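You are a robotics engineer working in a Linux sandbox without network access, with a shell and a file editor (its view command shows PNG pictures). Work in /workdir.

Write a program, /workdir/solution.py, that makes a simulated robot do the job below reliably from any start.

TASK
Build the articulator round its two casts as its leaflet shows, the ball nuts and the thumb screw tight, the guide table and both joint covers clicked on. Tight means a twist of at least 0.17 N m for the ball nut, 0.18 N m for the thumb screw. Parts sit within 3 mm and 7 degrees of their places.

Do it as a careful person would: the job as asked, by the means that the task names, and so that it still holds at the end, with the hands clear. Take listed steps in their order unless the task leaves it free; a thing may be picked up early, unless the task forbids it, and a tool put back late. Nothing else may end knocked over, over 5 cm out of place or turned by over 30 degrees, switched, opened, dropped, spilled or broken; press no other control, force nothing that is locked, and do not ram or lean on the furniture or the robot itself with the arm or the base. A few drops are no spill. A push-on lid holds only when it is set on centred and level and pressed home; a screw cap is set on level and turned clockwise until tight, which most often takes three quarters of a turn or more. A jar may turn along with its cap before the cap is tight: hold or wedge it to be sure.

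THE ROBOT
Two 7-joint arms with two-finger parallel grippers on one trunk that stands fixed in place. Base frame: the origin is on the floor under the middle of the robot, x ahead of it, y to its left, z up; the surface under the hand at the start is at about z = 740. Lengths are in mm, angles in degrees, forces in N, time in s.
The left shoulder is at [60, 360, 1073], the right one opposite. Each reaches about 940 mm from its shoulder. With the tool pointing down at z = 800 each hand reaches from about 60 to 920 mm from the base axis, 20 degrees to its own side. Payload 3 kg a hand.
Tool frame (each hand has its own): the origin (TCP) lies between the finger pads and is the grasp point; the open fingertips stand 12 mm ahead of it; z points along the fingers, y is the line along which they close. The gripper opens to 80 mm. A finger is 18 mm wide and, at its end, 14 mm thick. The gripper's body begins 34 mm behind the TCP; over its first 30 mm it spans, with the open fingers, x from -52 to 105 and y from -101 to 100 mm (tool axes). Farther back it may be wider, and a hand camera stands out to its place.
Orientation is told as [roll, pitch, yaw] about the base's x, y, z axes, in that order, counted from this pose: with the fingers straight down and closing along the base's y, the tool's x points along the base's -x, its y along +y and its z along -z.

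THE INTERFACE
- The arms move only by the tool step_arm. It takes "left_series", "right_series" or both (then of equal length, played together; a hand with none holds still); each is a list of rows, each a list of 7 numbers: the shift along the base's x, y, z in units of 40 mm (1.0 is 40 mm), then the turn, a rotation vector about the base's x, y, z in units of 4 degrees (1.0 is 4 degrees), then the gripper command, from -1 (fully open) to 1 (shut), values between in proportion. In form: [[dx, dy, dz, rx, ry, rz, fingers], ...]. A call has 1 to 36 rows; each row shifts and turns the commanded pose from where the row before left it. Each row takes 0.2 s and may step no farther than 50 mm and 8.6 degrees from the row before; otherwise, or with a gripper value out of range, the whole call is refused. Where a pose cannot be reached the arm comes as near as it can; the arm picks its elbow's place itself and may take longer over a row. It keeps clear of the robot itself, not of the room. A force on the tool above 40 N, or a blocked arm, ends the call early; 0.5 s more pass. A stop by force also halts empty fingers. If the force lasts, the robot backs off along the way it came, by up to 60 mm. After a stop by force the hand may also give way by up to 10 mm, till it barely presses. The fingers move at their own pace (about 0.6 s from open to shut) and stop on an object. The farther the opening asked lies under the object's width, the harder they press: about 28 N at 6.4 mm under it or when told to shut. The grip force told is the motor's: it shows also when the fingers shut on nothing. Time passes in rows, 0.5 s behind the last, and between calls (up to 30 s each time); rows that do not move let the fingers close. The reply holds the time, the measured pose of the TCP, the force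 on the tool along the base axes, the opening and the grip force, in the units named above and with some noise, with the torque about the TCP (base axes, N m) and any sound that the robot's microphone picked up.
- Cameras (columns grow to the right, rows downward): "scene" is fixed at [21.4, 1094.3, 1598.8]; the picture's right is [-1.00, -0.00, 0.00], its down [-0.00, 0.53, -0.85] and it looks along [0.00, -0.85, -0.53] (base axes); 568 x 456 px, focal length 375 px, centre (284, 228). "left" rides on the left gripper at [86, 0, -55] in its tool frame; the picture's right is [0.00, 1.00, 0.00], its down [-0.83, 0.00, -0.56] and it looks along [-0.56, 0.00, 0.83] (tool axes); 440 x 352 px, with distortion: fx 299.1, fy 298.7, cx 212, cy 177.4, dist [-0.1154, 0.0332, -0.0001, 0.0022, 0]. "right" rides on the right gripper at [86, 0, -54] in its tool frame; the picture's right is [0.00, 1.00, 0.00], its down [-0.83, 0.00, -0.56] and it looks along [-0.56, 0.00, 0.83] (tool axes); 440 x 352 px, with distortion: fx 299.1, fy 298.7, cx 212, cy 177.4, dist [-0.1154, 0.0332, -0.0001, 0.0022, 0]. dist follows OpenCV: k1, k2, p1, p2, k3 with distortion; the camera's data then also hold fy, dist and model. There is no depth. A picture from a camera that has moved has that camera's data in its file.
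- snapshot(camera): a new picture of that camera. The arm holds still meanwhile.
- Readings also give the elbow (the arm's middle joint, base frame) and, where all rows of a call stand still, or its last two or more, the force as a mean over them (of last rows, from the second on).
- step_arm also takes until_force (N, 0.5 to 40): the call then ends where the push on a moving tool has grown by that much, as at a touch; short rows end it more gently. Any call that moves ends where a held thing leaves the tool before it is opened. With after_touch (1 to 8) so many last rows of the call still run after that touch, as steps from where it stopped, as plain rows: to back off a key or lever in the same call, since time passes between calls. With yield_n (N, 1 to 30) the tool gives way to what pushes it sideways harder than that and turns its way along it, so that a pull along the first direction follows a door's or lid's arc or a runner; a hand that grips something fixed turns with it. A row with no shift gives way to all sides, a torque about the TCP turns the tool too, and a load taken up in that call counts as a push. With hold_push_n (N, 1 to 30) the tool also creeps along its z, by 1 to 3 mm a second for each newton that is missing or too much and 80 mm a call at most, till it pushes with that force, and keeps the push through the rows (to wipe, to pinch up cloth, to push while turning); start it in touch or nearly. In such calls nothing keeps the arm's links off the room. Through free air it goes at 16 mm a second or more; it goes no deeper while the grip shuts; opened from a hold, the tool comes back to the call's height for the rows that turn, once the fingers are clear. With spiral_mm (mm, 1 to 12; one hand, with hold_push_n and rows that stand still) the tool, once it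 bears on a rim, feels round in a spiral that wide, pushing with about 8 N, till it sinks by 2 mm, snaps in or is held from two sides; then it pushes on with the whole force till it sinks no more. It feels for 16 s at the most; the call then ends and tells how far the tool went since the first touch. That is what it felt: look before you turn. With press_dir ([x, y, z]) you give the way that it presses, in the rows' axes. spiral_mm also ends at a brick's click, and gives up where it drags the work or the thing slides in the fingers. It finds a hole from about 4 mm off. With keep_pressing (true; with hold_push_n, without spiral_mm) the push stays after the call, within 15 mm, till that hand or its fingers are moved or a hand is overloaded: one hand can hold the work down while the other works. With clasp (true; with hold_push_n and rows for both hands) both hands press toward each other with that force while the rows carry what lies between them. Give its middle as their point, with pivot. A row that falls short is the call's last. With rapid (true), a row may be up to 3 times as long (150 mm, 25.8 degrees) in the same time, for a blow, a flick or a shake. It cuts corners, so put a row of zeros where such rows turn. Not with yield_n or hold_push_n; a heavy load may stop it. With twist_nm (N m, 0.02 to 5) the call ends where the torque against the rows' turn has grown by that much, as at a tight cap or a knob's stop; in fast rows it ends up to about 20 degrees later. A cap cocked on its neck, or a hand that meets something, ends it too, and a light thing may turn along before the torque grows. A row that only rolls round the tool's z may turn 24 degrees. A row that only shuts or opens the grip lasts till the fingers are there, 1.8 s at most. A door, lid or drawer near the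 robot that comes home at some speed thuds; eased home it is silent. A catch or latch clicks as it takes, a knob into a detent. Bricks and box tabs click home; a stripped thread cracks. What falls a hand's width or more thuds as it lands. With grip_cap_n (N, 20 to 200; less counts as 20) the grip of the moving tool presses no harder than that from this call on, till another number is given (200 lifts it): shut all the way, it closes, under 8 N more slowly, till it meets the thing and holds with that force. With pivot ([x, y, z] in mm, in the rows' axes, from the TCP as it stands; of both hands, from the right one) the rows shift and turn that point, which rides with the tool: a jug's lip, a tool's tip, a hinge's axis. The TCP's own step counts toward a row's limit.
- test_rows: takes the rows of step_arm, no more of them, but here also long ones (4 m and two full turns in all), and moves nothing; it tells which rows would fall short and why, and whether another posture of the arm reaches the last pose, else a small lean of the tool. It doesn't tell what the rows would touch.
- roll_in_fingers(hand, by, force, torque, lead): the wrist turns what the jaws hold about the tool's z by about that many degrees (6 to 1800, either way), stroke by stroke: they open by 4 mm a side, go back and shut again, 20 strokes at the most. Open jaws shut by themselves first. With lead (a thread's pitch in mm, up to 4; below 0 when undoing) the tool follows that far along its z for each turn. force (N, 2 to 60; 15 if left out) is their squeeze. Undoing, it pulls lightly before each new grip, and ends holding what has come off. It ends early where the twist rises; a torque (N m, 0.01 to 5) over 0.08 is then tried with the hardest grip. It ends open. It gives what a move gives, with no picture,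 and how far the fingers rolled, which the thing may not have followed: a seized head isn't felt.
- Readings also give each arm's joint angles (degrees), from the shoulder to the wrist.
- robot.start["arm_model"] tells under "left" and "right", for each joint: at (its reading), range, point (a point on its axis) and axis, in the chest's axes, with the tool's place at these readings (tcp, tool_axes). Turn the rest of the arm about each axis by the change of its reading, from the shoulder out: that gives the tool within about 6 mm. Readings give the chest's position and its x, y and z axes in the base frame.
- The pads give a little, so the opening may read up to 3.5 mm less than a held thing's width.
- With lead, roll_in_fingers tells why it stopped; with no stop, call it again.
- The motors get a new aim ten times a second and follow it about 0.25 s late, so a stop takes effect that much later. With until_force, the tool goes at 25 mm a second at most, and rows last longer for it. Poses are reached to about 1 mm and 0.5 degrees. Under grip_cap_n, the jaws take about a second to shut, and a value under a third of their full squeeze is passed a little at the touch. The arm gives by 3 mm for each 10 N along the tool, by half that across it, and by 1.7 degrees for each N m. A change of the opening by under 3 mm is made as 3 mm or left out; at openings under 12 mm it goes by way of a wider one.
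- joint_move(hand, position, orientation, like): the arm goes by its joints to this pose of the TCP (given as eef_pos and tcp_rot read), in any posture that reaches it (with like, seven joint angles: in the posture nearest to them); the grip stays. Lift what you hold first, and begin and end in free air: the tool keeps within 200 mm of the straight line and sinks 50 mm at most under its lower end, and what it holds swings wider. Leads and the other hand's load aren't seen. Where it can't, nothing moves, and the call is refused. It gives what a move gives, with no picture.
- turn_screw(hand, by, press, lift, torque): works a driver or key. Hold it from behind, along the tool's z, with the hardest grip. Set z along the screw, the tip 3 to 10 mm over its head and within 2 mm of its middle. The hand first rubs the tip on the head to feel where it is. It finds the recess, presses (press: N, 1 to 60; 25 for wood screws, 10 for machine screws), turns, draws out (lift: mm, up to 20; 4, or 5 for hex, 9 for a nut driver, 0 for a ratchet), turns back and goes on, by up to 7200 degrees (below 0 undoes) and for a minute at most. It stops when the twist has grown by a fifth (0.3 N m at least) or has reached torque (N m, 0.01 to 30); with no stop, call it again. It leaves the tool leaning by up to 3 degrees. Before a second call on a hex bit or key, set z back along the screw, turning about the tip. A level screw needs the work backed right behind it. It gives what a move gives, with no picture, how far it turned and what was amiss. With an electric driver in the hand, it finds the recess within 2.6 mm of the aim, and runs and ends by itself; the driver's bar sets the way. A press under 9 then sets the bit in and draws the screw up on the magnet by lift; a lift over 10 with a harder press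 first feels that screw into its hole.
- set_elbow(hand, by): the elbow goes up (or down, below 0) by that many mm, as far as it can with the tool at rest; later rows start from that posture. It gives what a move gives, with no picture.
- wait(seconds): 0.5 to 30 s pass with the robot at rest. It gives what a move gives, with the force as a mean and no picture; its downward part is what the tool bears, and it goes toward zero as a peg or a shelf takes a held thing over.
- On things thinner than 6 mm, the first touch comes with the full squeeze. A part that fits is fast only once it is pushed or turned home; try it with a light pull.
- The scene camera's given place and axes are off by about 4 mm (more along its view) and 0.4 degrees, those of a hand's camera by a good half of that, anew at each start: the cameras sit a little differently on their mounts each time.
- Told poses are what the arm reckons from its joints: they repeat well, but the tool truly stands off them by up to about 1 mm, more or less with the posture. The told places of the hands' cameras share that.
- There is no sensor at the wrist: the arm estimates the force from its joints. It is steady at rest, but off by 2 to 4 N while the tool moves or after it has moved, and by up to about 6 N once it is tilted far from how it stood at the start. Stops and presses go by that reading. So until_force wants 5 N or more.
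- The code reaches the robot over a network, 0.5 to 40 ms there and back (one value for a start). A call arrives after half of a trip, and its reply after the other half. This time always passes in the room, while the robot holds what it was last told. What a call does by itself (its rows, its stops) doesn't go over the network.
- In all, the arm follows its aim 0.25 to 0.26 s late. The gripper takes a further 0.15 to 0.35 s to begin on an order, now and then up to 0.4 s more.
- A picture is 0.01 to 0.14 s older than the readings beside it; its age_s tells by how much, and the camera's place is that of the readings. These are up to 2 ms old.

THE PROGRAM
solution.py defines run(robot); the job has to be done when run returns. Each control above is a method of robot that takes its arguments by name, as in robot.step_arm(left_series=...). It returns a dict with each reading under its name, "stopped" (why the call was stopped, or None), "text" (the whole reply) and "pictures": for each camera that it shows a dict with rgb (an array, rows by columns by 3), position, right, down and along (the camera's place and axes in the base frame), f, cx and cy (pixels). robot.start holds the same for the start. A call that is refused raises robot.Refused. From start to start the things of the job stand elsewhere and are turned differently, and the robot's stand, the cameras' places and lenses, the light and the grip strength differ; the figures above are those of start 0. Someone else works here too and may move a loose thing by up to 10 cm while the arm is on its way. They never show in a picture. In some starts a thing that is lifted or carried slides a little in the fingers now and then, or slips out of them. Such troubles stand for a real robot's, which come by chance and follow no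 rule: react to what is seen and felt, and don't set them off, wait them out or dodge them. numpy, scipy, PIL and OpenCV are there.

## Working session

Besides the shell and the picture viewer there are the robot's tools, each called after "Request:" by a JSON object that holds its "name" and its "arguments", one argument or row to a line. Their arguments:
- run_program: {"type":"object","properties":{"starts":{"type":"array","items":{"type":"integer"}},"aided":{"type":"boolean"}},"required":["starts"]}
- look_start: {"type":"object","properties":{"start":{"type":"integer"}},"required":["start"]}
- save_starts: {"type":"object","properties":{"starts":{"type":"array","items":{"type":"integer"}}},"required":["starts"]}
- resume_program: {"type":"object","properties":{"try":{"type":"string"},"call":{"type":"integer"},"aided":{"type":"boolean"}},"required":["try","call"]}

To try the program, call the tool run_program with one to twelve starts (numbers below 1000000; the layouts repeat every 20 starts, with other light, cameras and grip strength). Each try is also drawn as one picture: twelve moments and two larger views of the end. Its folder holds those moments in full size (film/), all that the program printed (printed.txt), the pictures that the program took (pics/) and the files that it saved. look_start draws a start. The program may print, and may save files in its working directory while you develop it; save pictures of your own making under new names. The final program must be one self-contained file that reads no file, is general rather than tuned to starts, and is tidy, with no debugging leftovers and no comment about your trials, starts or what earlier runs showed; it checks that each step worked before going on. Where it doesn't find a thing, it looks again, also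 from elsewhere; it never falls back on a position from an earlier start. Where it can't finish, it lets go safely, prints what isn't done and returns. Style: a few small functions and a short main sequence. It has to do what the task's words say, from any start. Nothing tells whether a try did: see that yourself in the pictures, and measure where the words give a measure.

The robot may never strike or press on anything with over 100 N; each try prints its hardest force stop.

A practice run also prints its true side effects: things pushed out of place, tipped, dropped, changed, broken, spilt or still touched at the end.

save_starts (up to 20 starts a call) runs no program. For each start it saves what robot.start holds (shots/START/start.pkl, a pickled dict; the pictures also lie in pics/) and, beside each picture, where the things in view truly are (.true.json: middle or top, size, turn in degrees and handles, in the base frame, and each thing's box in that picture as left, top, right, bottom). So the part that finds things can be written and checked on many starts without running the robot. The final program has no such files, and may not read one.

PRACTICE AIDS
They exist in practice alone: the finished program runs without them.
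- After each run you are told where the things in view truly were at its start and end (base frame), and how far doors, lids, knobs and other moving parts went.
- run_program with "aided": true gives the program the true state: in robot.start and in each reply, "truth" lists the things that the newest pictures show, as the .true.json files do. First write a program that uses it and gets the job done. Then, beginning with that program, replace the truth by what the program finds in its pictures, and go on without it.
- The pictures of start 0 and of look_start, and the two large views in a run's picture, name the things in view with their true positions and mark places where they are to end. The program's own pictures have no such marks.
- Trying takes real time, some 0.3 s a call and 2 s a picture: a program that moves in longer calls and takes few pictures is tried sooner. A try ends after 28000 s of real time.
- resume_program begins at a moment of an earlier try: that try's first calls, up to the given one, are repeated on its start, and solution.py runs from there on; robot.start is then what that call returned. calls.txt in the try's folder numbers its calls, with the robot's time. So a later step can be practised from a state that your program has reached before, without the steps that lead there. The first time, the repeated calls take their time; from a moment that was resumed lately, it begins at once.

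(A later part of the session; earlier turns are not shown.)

```bash
cd /workdir && cat src/60_plan.py src/70_look.py
```

```text
# ---------------------------------------------------------------- planning

MEETING = np.array([430.0, 0.0, 1000.0])


@dataclass(eq=False)
class Grip:
    tool: np.ndarray  # the tool's pose in the part's axes
    width: float
    lean: float
    cost: float


@lru_cache(maxsize=None)
def grips(kind):
    found = []
    for rank, (x, y, z, yaw, back, width) in enumerate(kind.holds):
        for spin, lean in itertools.product(range(0, 360, 180 if kind.period else 15), range(-175, 181, 5)):
            tool = shift(x, y, z) @ turn('z', yaw + spin) @ DOWN @ turn('y', lean) @ shift(z=-back)
            askew = abs(wrap(lean, 90))
            found.append(Grip(tool, width, lean, 0.03 * rank + 5 * bool(askew) + 0.05 * askew))
    return found


def clearance(shape, pose, points):
    near = points[norm(points - carry(pose, shape.middle)) < shape.radius + 15]
    return shape.distance(carry(inv(pose), near)).min(initial=15)


def finger_room(shape, pose, grip, points):
    """The hand's margin from a shape between its open fingers and from points around it, and the opening that gives it."""
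    openings = [min(round(grip.width + extra), WIDE) for extra in (20, 12, 7)]
    skin = carry(inv(grip.tool), shape.skin)
    return max((min(finger_shape(opening).distance(skin[skin[:, 2] < 12]).min() + 0.5,
                    clearance(hand_shape(opening), pose @ grip.tool, points)), opening) for opening in openings)


def crowding(margin):
    return 25 / margin - 2.5 if margin > 0.5 else np.inf


def cheapest(options, extra):
    """The least sum of an option's cost and its extra cost, which is slow to work out; and that option."""
    best = np.inf, None
    for cost, option in sorted(options, key=itemgetter(0)):
        if cost < best[0]:
            best = min(best, (cost + extra(option), option), key=itemgetter(0))
    return best


def need(choice, reason):
    cost, option = choice
    if cost == np.inf:
        raise Setback(reason)
    return option


def beside_meeting(arm):
    return tool_pose(MEETING + (0, 220 * arm.sign, 0), -30 * arm.sign)


def meeting(giver, grip, receiver, other):
    """The cost and the giver's pose for a handover in which both hands lean alike toward each other."""
    lean = np.arccos(np.clip(grip.tool[:3, 2] @ other.tool[:3, 2], -1, 1)) / 2
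    options = []
    for heading in range(0, 360, 10):
        taking = tool_pose(MEETING, heading, (-receiver.sign * lean, 0, 0))
        giving = taking @ inv(other.tool) @ grip.tool
        unlike = norm(giving[:3, 2] - taking[:3, 2] * (1, -1, 1))
        options.append((20 * unlike + giver.strain(giving) + receiver.strain(taking), giving))
    return min(options, key=itemgetter(0))


def route(arm, goal, obstacles):
    """The way to a goal: up, across at the lowest height that is clear, and down."""
    bodies = [(hand_shape(round(arm.width)), np.eye(4)), (hand_shape(arm.opening), np.eye(4))]
    if arm.held:
        bodies[1] = arm.held.kind.shape, inv(arm.grip.tool)
    for height in np.arange(np.clip(max(arm.aim[2, 3], goal[2, 3]), BENCH + 90, 1060), 1075, 15):
        up, over = (arm.in_reach(raised(pose, height)) for pose in (arm.aim, goal))
        if all(clearance(shape, pose @ offset, obstacles) > 12
               for pose in arm.line(up, over, 25) for shape, offset in bodies):
            break
    return [pose for pose, end in ((up, arm.aim), (over, goal)) if pose[2, 3] > end[2, 3] + 1] + [goal]


class Planner:
    """Chooses the arms and the grips for bringing a part to its seat, or for putting it aside."""

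    def __init__(self, bench, part, aside=False, obstacles=None):
        self.part, self.arms, self.aside = part, bench.arms, aside
        self.entry = 24 if aside else part.kind.entry - part.kind.proud
        self.places = bench.spare_places(part) if aside else bench.seats(part)
        self.most_tilt = 50 if aside else 5 if part.kind in THREADED else 21
        self.obstacles = bench.obstacles(part) if obstacles is None else obstacles
        self.rooms, self.passes = {}, {}

    def room(self, pose, grip):
        tool = pose @ grip.tool
        key = (tool.round(2) + 0).tobytes(), grip.width
        if key not in self.rooms:
            lowest = hand_shape(grip.width).heights(tool)[0]
            beside = self.obstacles[self.obstacles[:, 2] > lowest - 0.5]
            self.rooms[key] = finger_room(self.part.kind.shape, pose, grip, beside) if lowest > BENCH - 1 else (0, WIDE)
        return self.rooms[key]

    def tightness(self, arm, pose, grip):
        forearm_room = norm(self.obstacles - arm.forearm_end(pose @ grip.tool)).min() - LIMB_RADIUS
        return crowding(min(self.room(pose, grip)[0], forearm_room / 2))

    def final_tilt(self, grip):
        return tilt_of(self.places[0] @ grip.tool @ DOWN)

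    def turns_over(self, grip):
        return self.final_tilt(grip) > 60

    def placing(self, arm, grip):
        """The cost and the best of the places for an arm that holds the part in a grip."""
        if self.final_tilt(grip) > self.most_tilt:
            return np.inf, None
        return cheapest([(arm.strain(place @ grip.tool), place) for place in self.places],
                        lambda place: self.tightness(arm, place, grip))

    def passing(self, grip, receiver, giver=None):
        """The cost and the grip with which the receiver best takes the part over from the other hand."""
        hand = carry(grip.tool, hand_shape(grip.width).skin)

        def extra(other):
            cost = crowding(finger_room(self.part.kind.shape, np.eye(4), other, hand)[0]) + self.fouling(other)
            if cost < np.inf:
                cost += self.placing(receiver, other)[0] + (meeting(giver, grip, receiver, other)[0] if giver else 0)
            return cost
        return cheapest([(other.cost + 5 * abs(other.tool[:3, 1] @ grip.tool[:3, 1]), other)
                         for other in grips(self.part.kind) if other.lean % 180 == 0 and self.final_tilt(other) < 1], extra)

    def fouling(self, grip):
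        return 0 if clearance(hand_shape(grip.width + 6), grip.tool, self.part.kind.shape.skin) > -0.8 else np.inf

    def takings(self):
        """The grips that suit the way the part lies, each raised so that the hand stays above what it lies on."""
        floor = self.part.kind.shape.heights(self.part.pose)[0]
        for grip in grips(self.part.kind):
            tool = self.part.pose @ grip.tool
            tilt, skew = tilt_of(tool @ DOWN), abs(tool[2, 1])
            if tilt < 50 and skew < 0.35:
                lift = max(floor + 1.5 - hand_shape(grip.width).heights(tool)[0], 0)
                if lift < 4.5:
                    yield replace(grip, tool=inv(self.part.pose) @ shift(z=lift) @ tool,
                                  cost=grip.cost + 0.1 * tilt + 20 * skew + lift)

    def onward(self, arm, grip):
        """The cost of getting the part to its place from a grip, by way of the other hand if it must be turned over."""
        if not self.turns_over(grip):
            return self.placing(arm, grip)[0]
        key = arm, grip.width, grip.lean
        if key not in self.passes:
            self.passes[key] = self.passing(grip, arm.other)[0]
        return self.passes[key]

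    def taking(self):
        """The cost, and the arm and grip with which to pick the part up. The arm at work is preferred."""
        def extra(option):
            arm, grip = option
            cost = self.tightness(arm, self.part.pose, grip) + self.fouling(grip)
            return cost + self.onward(arm, grip) if cost < np.inf else cost
        return cheapest([(grip.cost + arm.strain(self.part.pose @ grip.tool) + rank, (arm, grip))
                         for grip in self.takings() for rank, arm in enumerate(self.arms)], extra)


# ---------------------------------------------------------------- looking

SURVEY_ROWS = [(424, 970, 0, 24), (670, 980, 0, 14), (758, 975, 180, -20)]  # the tool's x, z, heading and pitch
SURVEY_COLUMNS = {'left': (290, 150, 10), 'right': (-440, -280, -130)}


def park(bench, arm):
    if not arm.parked:
        arm.move(*route(arm, arm.rest, bench.obstacles(arm.held)))
        if arm.cramped or arm.windup > 40:
            arm.unwind()


def travel(bench, arm, goal):
    """Moves an arm over the things on the bench to a pose, once the other arm is out of its way."""
    park(bench, arm.other)
    bench.arms = [arm, arm.other]
    if arm.cramped or arm.windup > 80 and not arm.held:
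        park(bench, arm)
    arm.move(*route(arm, goal, bench.obstacles(arm.held)))


def look_from(bench, arm, poses):
    pictures = []
    for pose in poses:
        travel(bench, arm, pose)
        pictures.append(arm.look())
    return pictures


def stations(arm):
    return [tool_pose((x, y, z), heading, (0, np.radians(pitch), 0))
            for row, (x, z, heading, pitch) in enumerate(SURVEY_ROWS) for y in SURVEY_COLUMNS[arm.side][::(-1) ** row]]


def survey(bench):
    """Looks over the whole bench with both hands."""
    pictures = []
    for arm in bench.arms:
        arm.opening = WIDE
        own = look_from(bench, arm, stations(arm))
        arm.calibrate(own)
        pictures += own
    bench.chart(pictures)
    bench.gauge = None


def around(part, pictures):
    return Overview(pictures, part.centre[:2].round() - 176, part.centre[:2].round() + 176)


def on_thread(bench, part):
    """Looks for a nut or screw along its thread. Returns whether it shows there."""
    pictures, others = inspect(bench, bench.arms[0]), bench.others(part)
    guesses = [bench.base.pose @ part.seat @ shift(z=z) for z in (0, 3, 6)]
    part.pose = best_fit(part.kind.shape, guesses, pictures, (1, 1, 3, 0.01, 0.01, 0.01), others)[1]
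    return credit(part.kind, part.pose, pictures, others) > CREDIBLE


def relocate(bench, part):
    """Looks for a part around where it was last, and then all over the bench."""
    if part.attached and on_thread(bench, part):
        return
    if part.pose is not None:
        centre, pictures = part.centre[:2], []
        for arm in bench.arms:
            arm.opening = WIDE
            pictures += look_from(bench, arm, [pose for pose in stations(arm) if all(abs(pose[:2, 3] - centre) < (300, 170))])
        if pictures and bench.search(around(part, pictures), part):
            return
    survey(bench)


def inspect(bench, arm):
    """Measures the lower frame anew. Returns the two pictures taken for that."""
    base = bench.base
    top = max(thing.kind.shape.heights(thing.pose)[1] for thing in bench.built)
    poses = [arm.in_reach(tool_pose((*base.pose[:2, 3], top + 88), heading - 20 * arm.sign)) for heading in (-50, 50)]
    pictures = look_from(bench, arm, sorted(poses, key=lambda pose: abs(arm.heading(pose) - arm.heading(arm.aim))))
    merit, pose = best_fit(base.kind.shape, [base.pose], pictures, ON_BENCH, bench.others(base))
    if merit < 0.47 and bench.search(around(base, pictures), base):
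        merit, pose = best_fit(base.kind.shape, [base.pose, pose], pictures, ON_BENCH, bench.others(base))
    if merit < 0.32:
        raise Setback('the lower frame is not where it stood', base)
    bench.note(base, pose)
    bench.gauge = arm
    return pictures


def confirm_frame(bench, arm, picture):
    """Makes sure, past a held part, that the articulator still stands where it was measured."""
    others = bench.others(arm.held, *bench.built) + [(arm.held.kind.shape, picture.tool @ inv(arm.grip.tool))]
    merit, pose = best_fit(assembled(bench.built).shape, [bench.base.pose], [picture], ON_BENCH, others)
    if merit < 0.25 or apart(pose @ arm.held.seat, bench.base.pose @ arm.held.seat)[0] > 3:
        raise Setback('the lower frame is not where it stood', bench.base)


def reconsider(bench, part, pictures):
    """Makes sure from close by that a small round part lies the way up and round that it seemed to."""
    kind, others = part.kind, bench.others(part)

    def merit(pose):
        return credit(kind, pose, pictures, others)
    rival = max((fit(kind.shape, guess, pictures, ON_BENCH, others) for guess in attitudes(kind, part.pose)), key=merit)
    rival = refit(kind, rival, pictures, others)
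    if tilt_of(inv(rival) @ part.pose) > 12 and merit(rival) > max(1.25 * merit(part.pose), 0.3):
        part.pose = rival
        raise Replan('it lies otherwise than it seemed')


def recheck(bench, part, pictures):
    """Refines a loose part's pose from close by, and makes sure that it still lies there."""
    kind, others = part.kind, bench.others(part)
    pose = settle(kind.shape, refit(kind, part.pose, pictures, others), pictures, others)
    if credit(kind, pose, pictures[-1:], others) < 0.15 or norm(carry(pose, kind.shape.middle) - part.centre) > 7:
        raise Setback(f'the {kind.name} is not where it lay')
    part.pose = pose if kind.period else unspun(pose, part.pose)


def regard(arm, picture):
    """Checks how the held part sits in the fingers, and takes note if it has slid. A round one stays in the pads' grooves."""
    kind, tool = arm.held.kind, picture.tool
    expected = tool @ inv(arm.grip.tool)
    steady = best_fit(kind.shape, [expected], [picture], (0.1, 0.1, 0.1, 0.1, 0.2, 0.2), pivot=tool)[0]
    if kind.period:
        guesses = [tool @ turn('y', tip) @ shift(z=slide) @ inv(arm.grip.tool) for tip in (0, -8, 8) for slide in (0, 3)]
        merit, seen = best_fit(kind.shape, guesses, [picture], IN_HAND, pivot=tool)
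    else:
        guesses = [expected @ shift(z=slide) for slide in (0, -3, -6, 3)]
        merit, seen = best_fit(kind.shape, guesses, [picture], IN_GROOVE, pivot=expected)
    if merit > 1.15 * steady + 0.04:
        arm.grip = replace(arm.grip, tool=inv(seen) @ tool)
```

```bash
cd /workdir && cat src/75_carry.py src/77_fasten.py src/80_main.py; cat dev/build.py
```

```text
# ---------------------------------------------------------------- taking and setting down

def pinch(arm, part, grip):
    """Shuts the fingers on a part, and takes note of how it sits between them."""
    if abs(arm.set_fingers(0, part.kind.squeeze) - grip.width + 1) > 3.5:
        arm.set_fingers(grip.width + 12)
        raise Setback('the fingers missed it')
    arm.held, arm.grip = part, grip


def note_grip(arm, pose):
    """Takes note of the held part's pose. The pads' grooves align a round part and partly centre it."""
    tool = inv(pose) @ arm.pose
    if not arm.held.kind.period:
        x, _, z = carry(inv(arm.grip.tool), tool[:3, 3])
        tool = arm.grip.tool @ shift(x * arm.grip.width / 50, 0, z)
    arm.grip = replace(arm.grip, tool=tool)


def close_in(arm, *goals):
    if arm.move(*goals, until_force=10) and apart(arm.pose, goals[-1])[0] > 1.5 and arm.move(goals[-1], until_force=10):
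        raise Setback('the hand met something on its way')


def pick(bench, planner, arm, grip):
    part = planner.part
    arm.opening = planner.room(part.pose, grip)[1]
    pictures = look_from(bench, arm, [shift(z=65) @ part.pose @ grip.tool])
    recheck(bench, part, pictures)
    if part.kind in THREADED + CLICKED:
        reconsider(bench, part, pictures)
    close_in(arm, shift(z=50) @ part.pose @ grip.tool, part.pose @ grip.tool)
    recheck(bench, part, pictures + [arm.look()])
    if apart(arm.pose, part.pose @ grip.tool)[0] > 1.2:
        arm.move(part.pose @ grip.tool)
    pinch(arm, part, grip)
    part.pose = refit(part.kind, part.pose, [arm.look()], bench.others(part))
    note_grip(arm, part.pose)


def hand_over(bench, planner, giver):
    """Turns the held part over by passing it to the other hand."""
    receiver, part, shape = giver.other, giver.held, giver.held.kind.shape
    grip = need(planner.passing(giver.grip, receiver, giver), 'the other hand can get no hold of it')
    giving = meeting(giver, giver.grip, receiver, grip)[1]
    travel(bench, giver, beside_meeting(giver))
    giver.move(giving)
    regard(giver, giver.look())
    pose, fingers = giver.pose @ inv(giver.grip.tool), [(finger_shape(giver.grip.width), giver.pose)]
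    receiver.opening = finger_room(shape, pose, grip, carry(giver.pose, hand_shape(giver.grip.width).skin))[1]
    receiver.move(beside_meeting(receiver), pose @ grip.tool @ shift(z=-45))
    pictures = []
    for freedom in ((2, 2, 2, 0.01, 0.01, 0.01), (3, 3, 3, 0.5, 0.5, 0.5)):
        pictures.append(receiver.look())
        pose = fit(shape, pose, pictures, freedom, fingers, pivot=pose @ grip.tool)
        close_in(receiver, pose @ grip.tool)
    pinch(receiver, part, grip)
    note_grip(receiver, pose)
    giver.held = None
    giver.set_fingers(giver.grip.width + 14)
    giver.move(giver.aim @ shift(z=-70), beside_meeting(giver), stride=30)
    park(bench, giver)
    receiver.move(beside_meeting(receiver))
    return receiver


def fetch(bench, planner, arm, grip):
    """Picks the part up. Returns the arm that then holds it the right way up."""
    pick(bench, planner, arm, grip)
    return hand_over(bench, planner, arm) if planner.turns_over(grip) else arm


def set_down(bench, planner, arm):
    """Carries the held part over its place and lowers it until it rests there. If it catches, it is tried a little aside."""
    part, entry = arm.held, planner.entry
    place = need(planner.placing(arm, arm.grip), 'it cannot be set down from this grip')
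    picture, = look_from(bench, arm, [shift(z=entry + 12) @ place @ arm.grip.tool])
    regard(arm, picture)
    if not planner.aside:
        confirm_frame(bench, arm, picture)
    goal, slack = place @ arm.grip.tool, np.clip(entry / 4, 2, 8)
    arm.move(shift(z=entry + 3) @ goal, stride=4)
    for attempt, offset in enumerate([(0, 0), (0, 0), *circle(1.4, count=6)[[0, 3, 1, 4, 2, 5]]]):
        if attempt > 1:
            arm.move(shift(z=2) @ arm.aim, raised(shift(*offset) @ goal, arm.aim[2, 3] + 2), stride=2)
        arm.move(shift(*offset, -5) @ goal, stride=2 if entry < 22 else 5, until_force=12 if attempt else 8)
        if arm.pose[2, 3] < goal[2, 3] + slack:
            break
    if not -3.5 < arm.pose[2, 3] - goal[2, 3] < slack:
        raise Setback('it does not come to rest in its place')
    part.pose, arm.held = place, None


def let_go(arm):
    """Takes the push off the hand, so that it doesn't drop when the fingers open, and draws it back."""
    arm.follow([shift(z=arm.pose[2, 3] - arm.aim[2, 3]) @ arm.aim])
    arm.held = None
    arm.set_fingers(max(arm.width + 7, arm.opening))
    arm.move(arm.in_reach(shift(z=45) @ arm.aim), stride=15)


# ---------------------------------------------------------------- fastening

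HALF_STROKE = 135
PRESS = 5.5  # mm that the hand is told to go deeper, for a push of about 10 N
MOST_SAG = 1.8  # mm that the fingers may slide down what they turn
TIGHT = 0.22  # N m
FREE_TURN, MOST_TURN = 2070, 3300  # degrees that a thread surely runs freely, and at most


def click_home(arm, snaps):
    """Presses the held part harder and harder until one more snap has been heard."""
    start = shift(z=arm.pose[2, 3] - arm.aim[2, 3]) @ arm.aim
    for depth in np.arange(5, 21, 2):
        if arm.snaps == snaps and arm.reading('ft_force')[2] < 31:
            arm.follow([shift(z=-depth) @ start] * 2)
    if arm.snaps == snaps:
        raise Setback('it has not clicked')


class Thread:
    """Turns a pinched nut or screw down its thread of 1 mm pitch. The hand bears down on it to hold the work on the bench."""

    def __init__(self, bench, arm, part):
        self.bench, self.arm, self.part = bench, arm, part
        self.top = np.r_[arm.aim[:2, 3], max(arm.pose[2, 3], (part.pose @ arm.grip.tool)[2, 3] - 0.3)]
        self.travel, self.turned, self.drags = bench.misfit(part)[0], 0, 0
        self.strokes = 0  # since the last new grip, which may have undone it a little
        self.slips, self.twists, self.swings = [], [], []

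    @property
    def place(self):
        return self.top - UP * min(self.turned / 360, self.travel)

    @property
    def sag(self):
        return self.place[2] - self.arm.pose[2, 3]

    @property
    def stroke_left(self):
        return self.arm.heading(self.arm.aim) - self.arm.middle(self.arm.aim) + HALF_STROKE

    def twist_exceeds(self, twist, counts):
        """Single readings are noisy and offset, so means of the last few are weighed against those of the free run."""
        free = [0, *self.twists[:14]]
        offset, noise = np.clip(np.median(free) + 0.01, -0.3, 0.15), np.clip(np.std(free), 0.05, 0.1)
        return any(np.mean(self.twists[-count:]) - offset > twist + 2 * noise / np.sqrt(count)
                   for count in counts if count <= len(self.twists))

    @property
    def dragging(self):
        return len(self.swings) > 1 and max(self.swings[-2:]) <= -1.5 and sum(self.swings[-2:]) <= -7

    @property
    def tight(self):
        """It takes more than the wanted twist to make the fingers slip, or to drag the articulator along from a fresh grip."""
        dragged = self.drags > 2 or self.dragging and self.twist_exceeds(0.12, [4])
        slipping = sum(self.slips[-30:]) > 4 and (self.sag > MOST_SAG or self.strokes > 3)
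        return dragged or slipping or self.twist_exceeds(TIGHT, range(2, min(self.strokes, 12) + 1))

    def bear_down(self, depth):
        self.arm.follow([tool_pose(self.place - UP * depth, heading_of(self.arm.aim))])

    def roll(self, degrees, **options):
        count = int(abs(degrees) / 23) + 1
        return self.arm.follow([self.arm.aim @ turn('z', degrees * (k + 1) / count) for k in range(count)], **options)

    def watch(self):
        """Takes note of how the articulator has shifted since the last look. Returns how far it has turned."""
        bench, picture = self.bench, self.arm.look()
        shape, before, others = assembled(bench.built).shape, bench.base.pose, bench.others(*bench.built)
        pose = spun(before, self.top, swing(shape, before, self.top, picture, others))
        pose = fit(shape, pose, [picture], (2, 2, 0.01, 0.01, 0.01, 2), others, pivot=shift(*self.top))
        bench.note(bench.base, pose)
        return wrap(yaw_of(pose) - yaw_of(before))

    def regrip(self):
        self.strokes = 0
        self.bear_down(0)
        self.arm.set_fingers(self.arm.grip.width + 11)
        drift = (self.bench.base.pose @ self.part.seat)[:2, 3] - self.top[:2]
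        self.top[:2] += drift * (norm(drift) > 2)
        self.bear_down(-0.6)
        self.roll(self.stroke_left - 2 * HALF_STROKE)
        if abs(self.arm.set_fingers(0) - self.arm.grip.width + 1) > 3:
            raise Setback('the fingers lost it while screwing')

    def advance(self, degrees, **options):
        """One stroke. Returns whether it showed any sign of binding."""
        if self.stroke_left < 5 or self.sag > MOST_SAG or self.dragging:
            self.regrip()
        depth = PRESS + 1.5 * bool(self.drags)
        if abs(self.place[2] - depth - self.arm.aim[2, 3]) > 0.5:
            self.bear_down(depth)
        stroke, sag = self.stroke_left, self.sag
        stopped = self.roll(min(degrees, stroke), **options)
        self.turned += stroke - self.stroke_left
        self.strokes += 1
        slipped = self.sag > sag + 0.7 + degrees / 100 or degrees < 20 and self.sag > MOST_SAG
        self.slips.append(slipped)
        self.twists.append(self.arm.reading('torque')[2])
        self.swings.append(self.watch())
        self.drags += self.dragging
        return stopped or slipped or self.swings[-1] <= -1.5 or self.twist_exceeds(0.03, [1])

    def tighten(self, free_turn):
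        """Long strokes over the free part of the thread; short ones toward its end and after any sign of binding."""
        wary = 0
        while not self.tight:
            if self.turned > MOST_TURN:
                raise Setback('it does not get tight')
            if wary or self.turned > free_turn - 15:
                binding = self.advance(7 if wary else 12)
            else:
                binding = self.advance(min(free_turn - self.turned, 2 * HALF_STROKE), twist_nm=0.35)
            wary = 2 if binding else max(wary - 1, 0)


def allow_for_drag(arm, part):
    """The thumb screw will drag the casts clockwise within their play, so the held plate turns them the other way first."""
    arm.follow([spun(arm.aim, part.centre, yaw) for yaw in (2, 4, 6, 7, 7, 7, 5, 4)])


# ---------------------------------------------------------------- the job

EASY = 8  # the cost up to which a way of taking a part is good enough


def put_aside(bench, part):
    planner = Planner(bench, part, aside=True)
    arm = fetch(bench, planner, *need(planner.taking(), 'no hand can get at it'))
    set_down(bench, planner, arm)
    let_go(arm)


def boxed_in(bench, part):
    """Whether a part would be much harder to get at once the articulator has grown beside it."""
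    if part.pose is None:
        return False
    later = Planner(bench, part, True, bench.obstacles_to_come(part)).taking()[0]
    return later > EASY and later > Planner(bench, part, True).taking()[0] + 4


def in_the_way(bench, part):
    """The loose parts that lie on a part, lean against it or leave the fingers no room beside it."""
    touching = [other for other in bench.neighbours(part, 1.5) if other.kind.shape.radius < part.kind.shape.radius]
    cost = Planner(bench, part, True).taking()[0]
    if touching or cost < 2 * EASY:
        return touching
    return [other for other in bench.neighbours(part, 100) if other.kind is not PIN
            and Planner(bench, part, True, bench.obstacles(part, other)).taking()[0] < min(cost - EASY, 2 * EASY)][:1]


def make_room(bench, part):
    """Clears the way to a part, and moves it to an easier place if it can't go straight to its seat."""
    for other in in_the_way(bench, part):
        persist(bench, put_aside, other)
    if not Planner(bench, part).taking()[1]:
        put_aside(bench, part)


def install(bench, part):
    """Brings a part to its seat, unless it is there already, and fastens it."""
    sitting, planner = bench.sits(part), Planner(bench, part)
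    arm, grip = need(planner.taking(), 'no hand can get at it')
    placer = arm.other if planner.turns_over(grip) else arm
    if bench.gauge is not placer:
        inspect(bench, placer)
    snaps = placer.snaps
    fetch(bench, planner, arm, grip)
    if not sitting:
        set_down(bench, Planner(bench, part), placer)
    placer.held, part.attached = None, part.kind in THREADED
    if part.kind in THREADED:
        Thread(bench, placer, part).tighten(0 if sitting else FREE_TURN)
    elif part.kind in CLICKED:
        click_home(placer, snaps)
    elif part.kind is UPPER_PLATE:
        allow_for_drag(placer, part)
    let_go(placer)


def verify(bench, part):
    """Looks whether a part that has just been built in sits in its place."""
    kind, part.pose, part.built = part.kind, bench.base.pose @ part.seat, True
    pictures, others = inspect(bench, bench.arms[0]), bench.others(part)
    part.pose = refit(kind, part.pose, pictures, others)
    if not kind.proud:
        part.pose = settle(kind.shape, part.pose, pictures, others, part.pose[2, 3])
    part.built = bench.sits(part) and credit(kind, part.pose, pictures, others) > 0.1
    if not part.built:
        raise Setback('it does not sit in its place')


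def build_in(bench, part):
    if not bench.gauge:
        inspect(bench, bench.arms[0])
    if not bench.sits(part):
        make_room(bench, part)
    if part.kind.proud or not bench.sits(part):
        install(bench, part)
    verify(bench, part)


def free_hands(bench):
    """After a setback: sets down what a hand still holds, opens the hands and lifts them."""
    for arm in sorted(bench.arms, key=lambda arm: bool(arm.held)):
        if arm.parked:
            continue
        part = arm.held
        try:
            if part and arm.set_fingers(0, part.kind.squeeze) > 2:
                set_down(bench, Planner(bench, part, aside=True), arm)
        except Setback as setback:
            print(f'Setting the {part.kind.name} down: {setback}.')
        if arm.held:
            part.pose = shift(*arm.pose[:2, 3]) @ resting(part.kind.shape, 0, 0)
        let_go(arm)


def persist(bench, step, part, tries=6):
    """Takes a step with a part. After a setback it looks for what went missing and tries again."""
    missing = None
    for arm in bench.arms:
        arm.troubles.clear()
    for _ in range(tries):
        try:
            for thing in (bench.base, part):
                if thing is missing or thing.pose is None:
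                    relocate(bench, thing)
                if thing.pose is None:
                    raise Setback(f'the {thing.kind.name} is nowhere to be seen', thing)
            missing = None
            return part.built or step(bench, part)
        except Setback as setback:
            print(f'{part.kind.name.capitalize()}: {setback}.')
            if not isinstance(setback, Replan):
                missing, bench.gauge = setback.missing or part, None
                bench.arms[0].troubles.append(bench.arms[0].goal)
            free_hands(bench)
    raise Setback(f'gave up on the {part.kind.name}')


def run(robot):
    left, right = Arm(robot, 'left'), Arm(robot, 'right')
    left.other, right.other = right, left
    bench = Bench([left, right])
    try:
        persist(bench, None, bench.base)
        for part in bench.parts:
            if boxed_in(bench, part):
                persist(bench, put_aside, part)
        for part in bench.parts:
            persist(bench, build_in, part)
        park(bench, bench.arms[0])
    except Setback as setback:
        print(f'Stopped: {setback}.')
    undone = [part.kind.name for part in bench.parts if not part.built]
    print(f'Not done: {", ".join(undone)}.' if undone else 'The articulator is built.')
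"""build.py            dev build;  build.py final;  build.py RUN_DIR CALL [STOP]   dev build resuming at a checkpoint"""
import sys,glob,pickle,base64,zlib
def records(path):
    with open(path,'rb') as f:
        while True:
            try: yield pickle.load(f)
            except EOFError: return
if __name__=='__main__':
    s=''.join(open(f).read() for f in sorted(glob.glob('/workdir/src/*.py'))); a=sys.argv[1:]; R=None
    if len(a)>1:
        S=[c for c in records(f'/workdir/runs/{a[0]}/checks.pkl') if c['n']==int(a[1])][0]; st=pickle.load(open('/workdir/shots/0/start.pkl','rb'))
        S.update(arm_model=st['arm_model'],pictures={h:{k:v for k,v in st['pictures'][h].items() if k!='rgb'} for h in ('left','right')},stop=int(a[2]) if a[2:] else 0)
        R=base64.b64encode(zlib.compress(pickle.dumps(S))).decode()
    if a!=['final']: s+=open('/workdir/dev/hooks.py').read()+f'RESUME = {R!r}\n'
    compile(s,'solution.py','exec'); exec(s,{'__name__':'builtins'}); open('/workdir/solution.py','w').write(s); print(len(s.split('\n')),'lines')
```

```bash
cd /workdir && python3 dev/build.py final && cp solution.py old/final_v8.py && tail -5 solution.py && cat dev/hooks.py && df -h . | tail -1
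```

```text
1789 lines
        park(bench, bench.arms[0])
    except Setback as setback:
        print(f'Stopped: {setback}.')
    undone = [part.kind.name for part in bench.parts if not part.built]
    print(f'Not done: {", ".join(undone)}.' if undone else 'The articulator is built.')


# ================================================================ DEV HOOKS (logging only)
import pickle, time, builtins, base64, zlib, traceback
np.set_printoptions(suppress=True, linewidth=250, precision=1)
TRUE = {'lower frame':'lower articulator frame','upper frame':'upper articulator frame','crossbar':'articulator crossbar','blue plate':'lower mounting plate','red plate':'upper mounting plate','lower cast':'mounted lower cast','upper cast':'mounted upper cast','wax bite':'wax bite record','guide table':'incisal guide table','pillar':'articulator pillar'}
class D: n = 0; t = 0; truth = []; pics = 0; last = {}; bench = None; tag = []; t0 = time.time(); known = {}
def log(*a):
    with open('log.txt', 'a') as f: builtins.print(f'[{D.n} {D.t:.0f}s p{D.pics}]', *a, file=f)
def print(*a): log('!!', *a); builtins.print(*a)
def dump(name, x):
    with open(name, 'ab') as f: pickle.dump(x, f)
def fmt(P): return f'{P[:3,3]} yaw {yaw_of(P):.1f} tilt {tilt_of(P):.1f}'
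def true_of(kind, pose):
    m = carry(pose, kind.shape.middle)
    t = min([t for t in D.truth if t['name'] == TRUE.get(kind.name, kind.name)], key=lambda t: norm(m - t['centre']), default=None)
    return '' if not t else f"TRUE d{t['centre']-m} yaw {wrap(t['yaw']-yaw_of(pose),kind.period) if kind.period else 0:.0f} tilt {t['tilt']}"
class Spy:
    def __init__(s, r): s.r, s.start, s.Refused = r, r.start, r.Refused
    def __getattr__(s, name):
        def f(**k):
            r = getattr(s.r, name)(**k); D.n += 1; D.t = r.get('time', D.t)
            if name == 'snapshot': D.truth = r.get('truth') or []
            else:
                extra = [l.split(';')[0] for l in r['text'].split('\n') if not l.startswith(('time', 'left_', 'right_', 'chest', 'right joints', 'left joints', 'stops so far')) and 'as much as was asked' not in l]
                if extra: log('   #', *extra)
            return r
        return f
def hook(owner, name, after=None, before=None):
    old = owner[name] if isinstance(owner, dict) else getattr(owner, name)
    def new(*a, **k):
        if before: before(*a, **k)
        D.tag.append(name)
        try: r = old(*a, **k)
        except Setback: 
            if name in ('recheck', 'verify', 'inspect', 'regard', 'confirm_frame'): after(None, *a, **k)
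            raise
        finally: D.tag.pop()
        D.last[name] = r
        if after: after(r, *a, **k)
        return r
    owner.__setitem__(name, new) if isinstance(owner, dict) else setattr(owner, name, new)
def state():
    b = D.bench
    return dict(n=D.n, poses=[t.pose for t in b.things], built=[t.built for t in b.things], gauge=b.gauge and b.gauge.side,
                arms=[dict(side=a.side, aim=a.aim, mount=a.mount, opening=a.opening, held=a.held and b.things.index(a.held), grip=a.grip and vars(a.grip)) for a in b.arms])
def looked(p, arm):
    dump('looks.pkl', dict(i=D.pics, data={k: v for k, v in p.data.items() if k != 'rgb'}, side=arm.side, tool=p.tool, w=float(arm.reading('grip_width')), tag='/'.join(D.tag[-2:]), part=D.last.get('part'), truth=D.truth, state=state())); D.pics += 1
def begun(bench, step, part, *a):
    D.bench = bench; D.last['part'] = bench.things.index(part)
    dump('checks.pkl', dict(state(), scenery=bench.scenery.astype(np.float32), back=bench.back)); log('====', step and part.kind.name, f'real {time.time()-D.t0:.0f}')
G = globals()
hook(Arm, 'look', looked); hook(G, 'persist', None, begun)
for _n in ('credit', 'best_fit', 'support'): hook(G, _n)
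for _n in ('relocate', 'put_aside', 'hand_over', 'free_hands'): hook(G, _n, None, lambda *a, n=_n: log(n))
hook(G, 'survey'); hook(Overview, 'find', lambda r, o, kind, *a: log('  find', kind.name, f'{r[0]:.2f}', r[0] and fmt(r[1])) if len(o.pictures) < 18 or r[0] < 0.3 or D.n > 50 else None)
hook(G, 'pick', lambda r, b, pl, arm, grip: log('  picked w', arm.reading('grip_width'), arm.reading('gripper_force'), 'off', fmt(inv(grip.tool) @ arm.grip.tool)),
     lambda b, pl, arm, grip: log('  pick', arm.side, 'lean', grip.lean, 'at', grip.tool[:3, 3], 'room %.1f %d' % pl.room(pl.part.pose, grip)))
hook(G, 'recheck', lambda r, b, part, P: log(f'  recheck{len(P)} c{D.last["credit"]:.2f}', fmt(part.pose), true_of(part.kind, part.pose)))
def regarded(r, arm, p):
    m, seen = D.last['best_fit']; d = step_between(np.eye(4), inv(p.tool) @ seen @ D.g.tool)
    log(f'  regard {m:.2f} was {support(arm.held.kind.shape, p.tool @ inv(D.g.tool), [p]):.2f} d', d[:3], np.degrees(d[3:]), 'ADOPTED' * (D.g is not arm.grip), 'w', arm.reading('grip_width'), true_of(arm.held.kind, p.tool @ inv(D.g.tool)))
hook(G, 'regard', regarded, lambda arm, p: setattr(D, 'g', arm.grip))
hook(G, 'set_down', lambda r, b, pl, arm: log('  down', arm.pose[:3, 3] - (pl.part.pose @ arm.grip.tool)[:3, 3], 'F', arm.reading('ft_force')))
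hook(G, 'inspect', lambda r, b, arm, *a: log(f'  frame {arm.side} {D.last["best_fit"][0]:.2f}', fmt(b.base.pose), true_of(LOWER_FRAME, b.base.pose)))
def verified(r, b, part):
    log(f'  verify c{D.last["credit"]:.2f}', fmt(inv(b.base.pose @ part.seat) @ part.pose), true_of(part.kind, b.base.pose @ part.seat))
    if D.truth and part.kind in (UPPER_FRAME, SCREW): log('  stack yaws', stack_yaws())
hook(G, 'verify', verified)
hook(G, 'confirm_frame', lambda *a: log(f'  confirm {D.last["best_fit"][0]:.2f}'))
hook(Arm, 'move', lambda r, arm, *a, **k: dump('joints.pkl', (D.n, arm.side, arm.pose, arm.reading('joint angles'), arm.reading('elbow'), arm.heading(arm.pose) - arm.middle(arm.pose))))
hook(Arm, 'unwind', lambda r, arm: log('  unwound', arm.reading('joint angles')))
hook(G, 'click_home', lambda r, arm, s: log('  clicked F', arm.reading('ft_force')))
def stack_yaws():
    T = {t['name']: t['yaw'] for t in D.truth}; f = T.get(TRUE['lower frame'], yaw_of(D.bench.base.pose))
    return [f] + [round(wrap(T[TRUE[k.name]] - f, 180)) if TRUE[k.name] in T else None for k in (LOWER_PLATE, LOWER_CAST, WAX, UPPER_CAST, UPPER_PLATE)]
def advanced(r, t, *a, **k):
    y = stack_yaws()
    log(f'    t {t.turned:.0f} {t.twists[-1]:.2f}' + 'B' * bool(r) + 'slip' * bool(t.slips[-1]), f'sw {t.swings[-1]:.1f} z{t.arm.pose[2,3]-t.place[2]:.1f} F{t.arm.reading("ft_force")[2]:.0f} est {yaw_of(t.bench.base.pose):.1f}', y if t.part.kind is SCREW else y[0], 'TIGHT' * bool(t.tight))
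hook(Thread, 'advance', advanced); hook(Thread, 'regrip', lambda r, t: log('    t R'))
_run = run
def run(robot):
    spy = Spy(robot)
    if RESUME:
        S = pickle.loads(zlib.decompress(base64.b64decode(RESUME))); D.n = S['n']
        robot.start.update(arm_model=S['arm_model'], pictures=S['pictures'])
        def restore(r, b, arms):
            b.scenery, b.back = S['scenery'].astype(float), S['back']; by = {a.side: a for a in arms}; b.arms = [by[a['side']] for a in S['arms']]; b.gauge = by.get(S['gauge'])
            for t, p, k in zip(b.things, S['poses'], S['built']): t.pose, t.built = p, k
            for a, s in zip(b.arms, S['arms']): a.aim, a.mount, a.opening = s['aim'], s['mount'], s['opening']
            b.parts = b.parts[:S['stop']] if S['stop'] else b.parts
        hook(Bench, '__init__', restore)
        if any(S['built'][2:]): G['boxed_in'] = lambda *a: False
    try: _run(spy)
    except Exception: print(traceback.format_exc()[-700:])
    log('end', f'real {time.time()-D.t0:.0f}')
/dev/vda        252G  4.6G   77G   6% /
```

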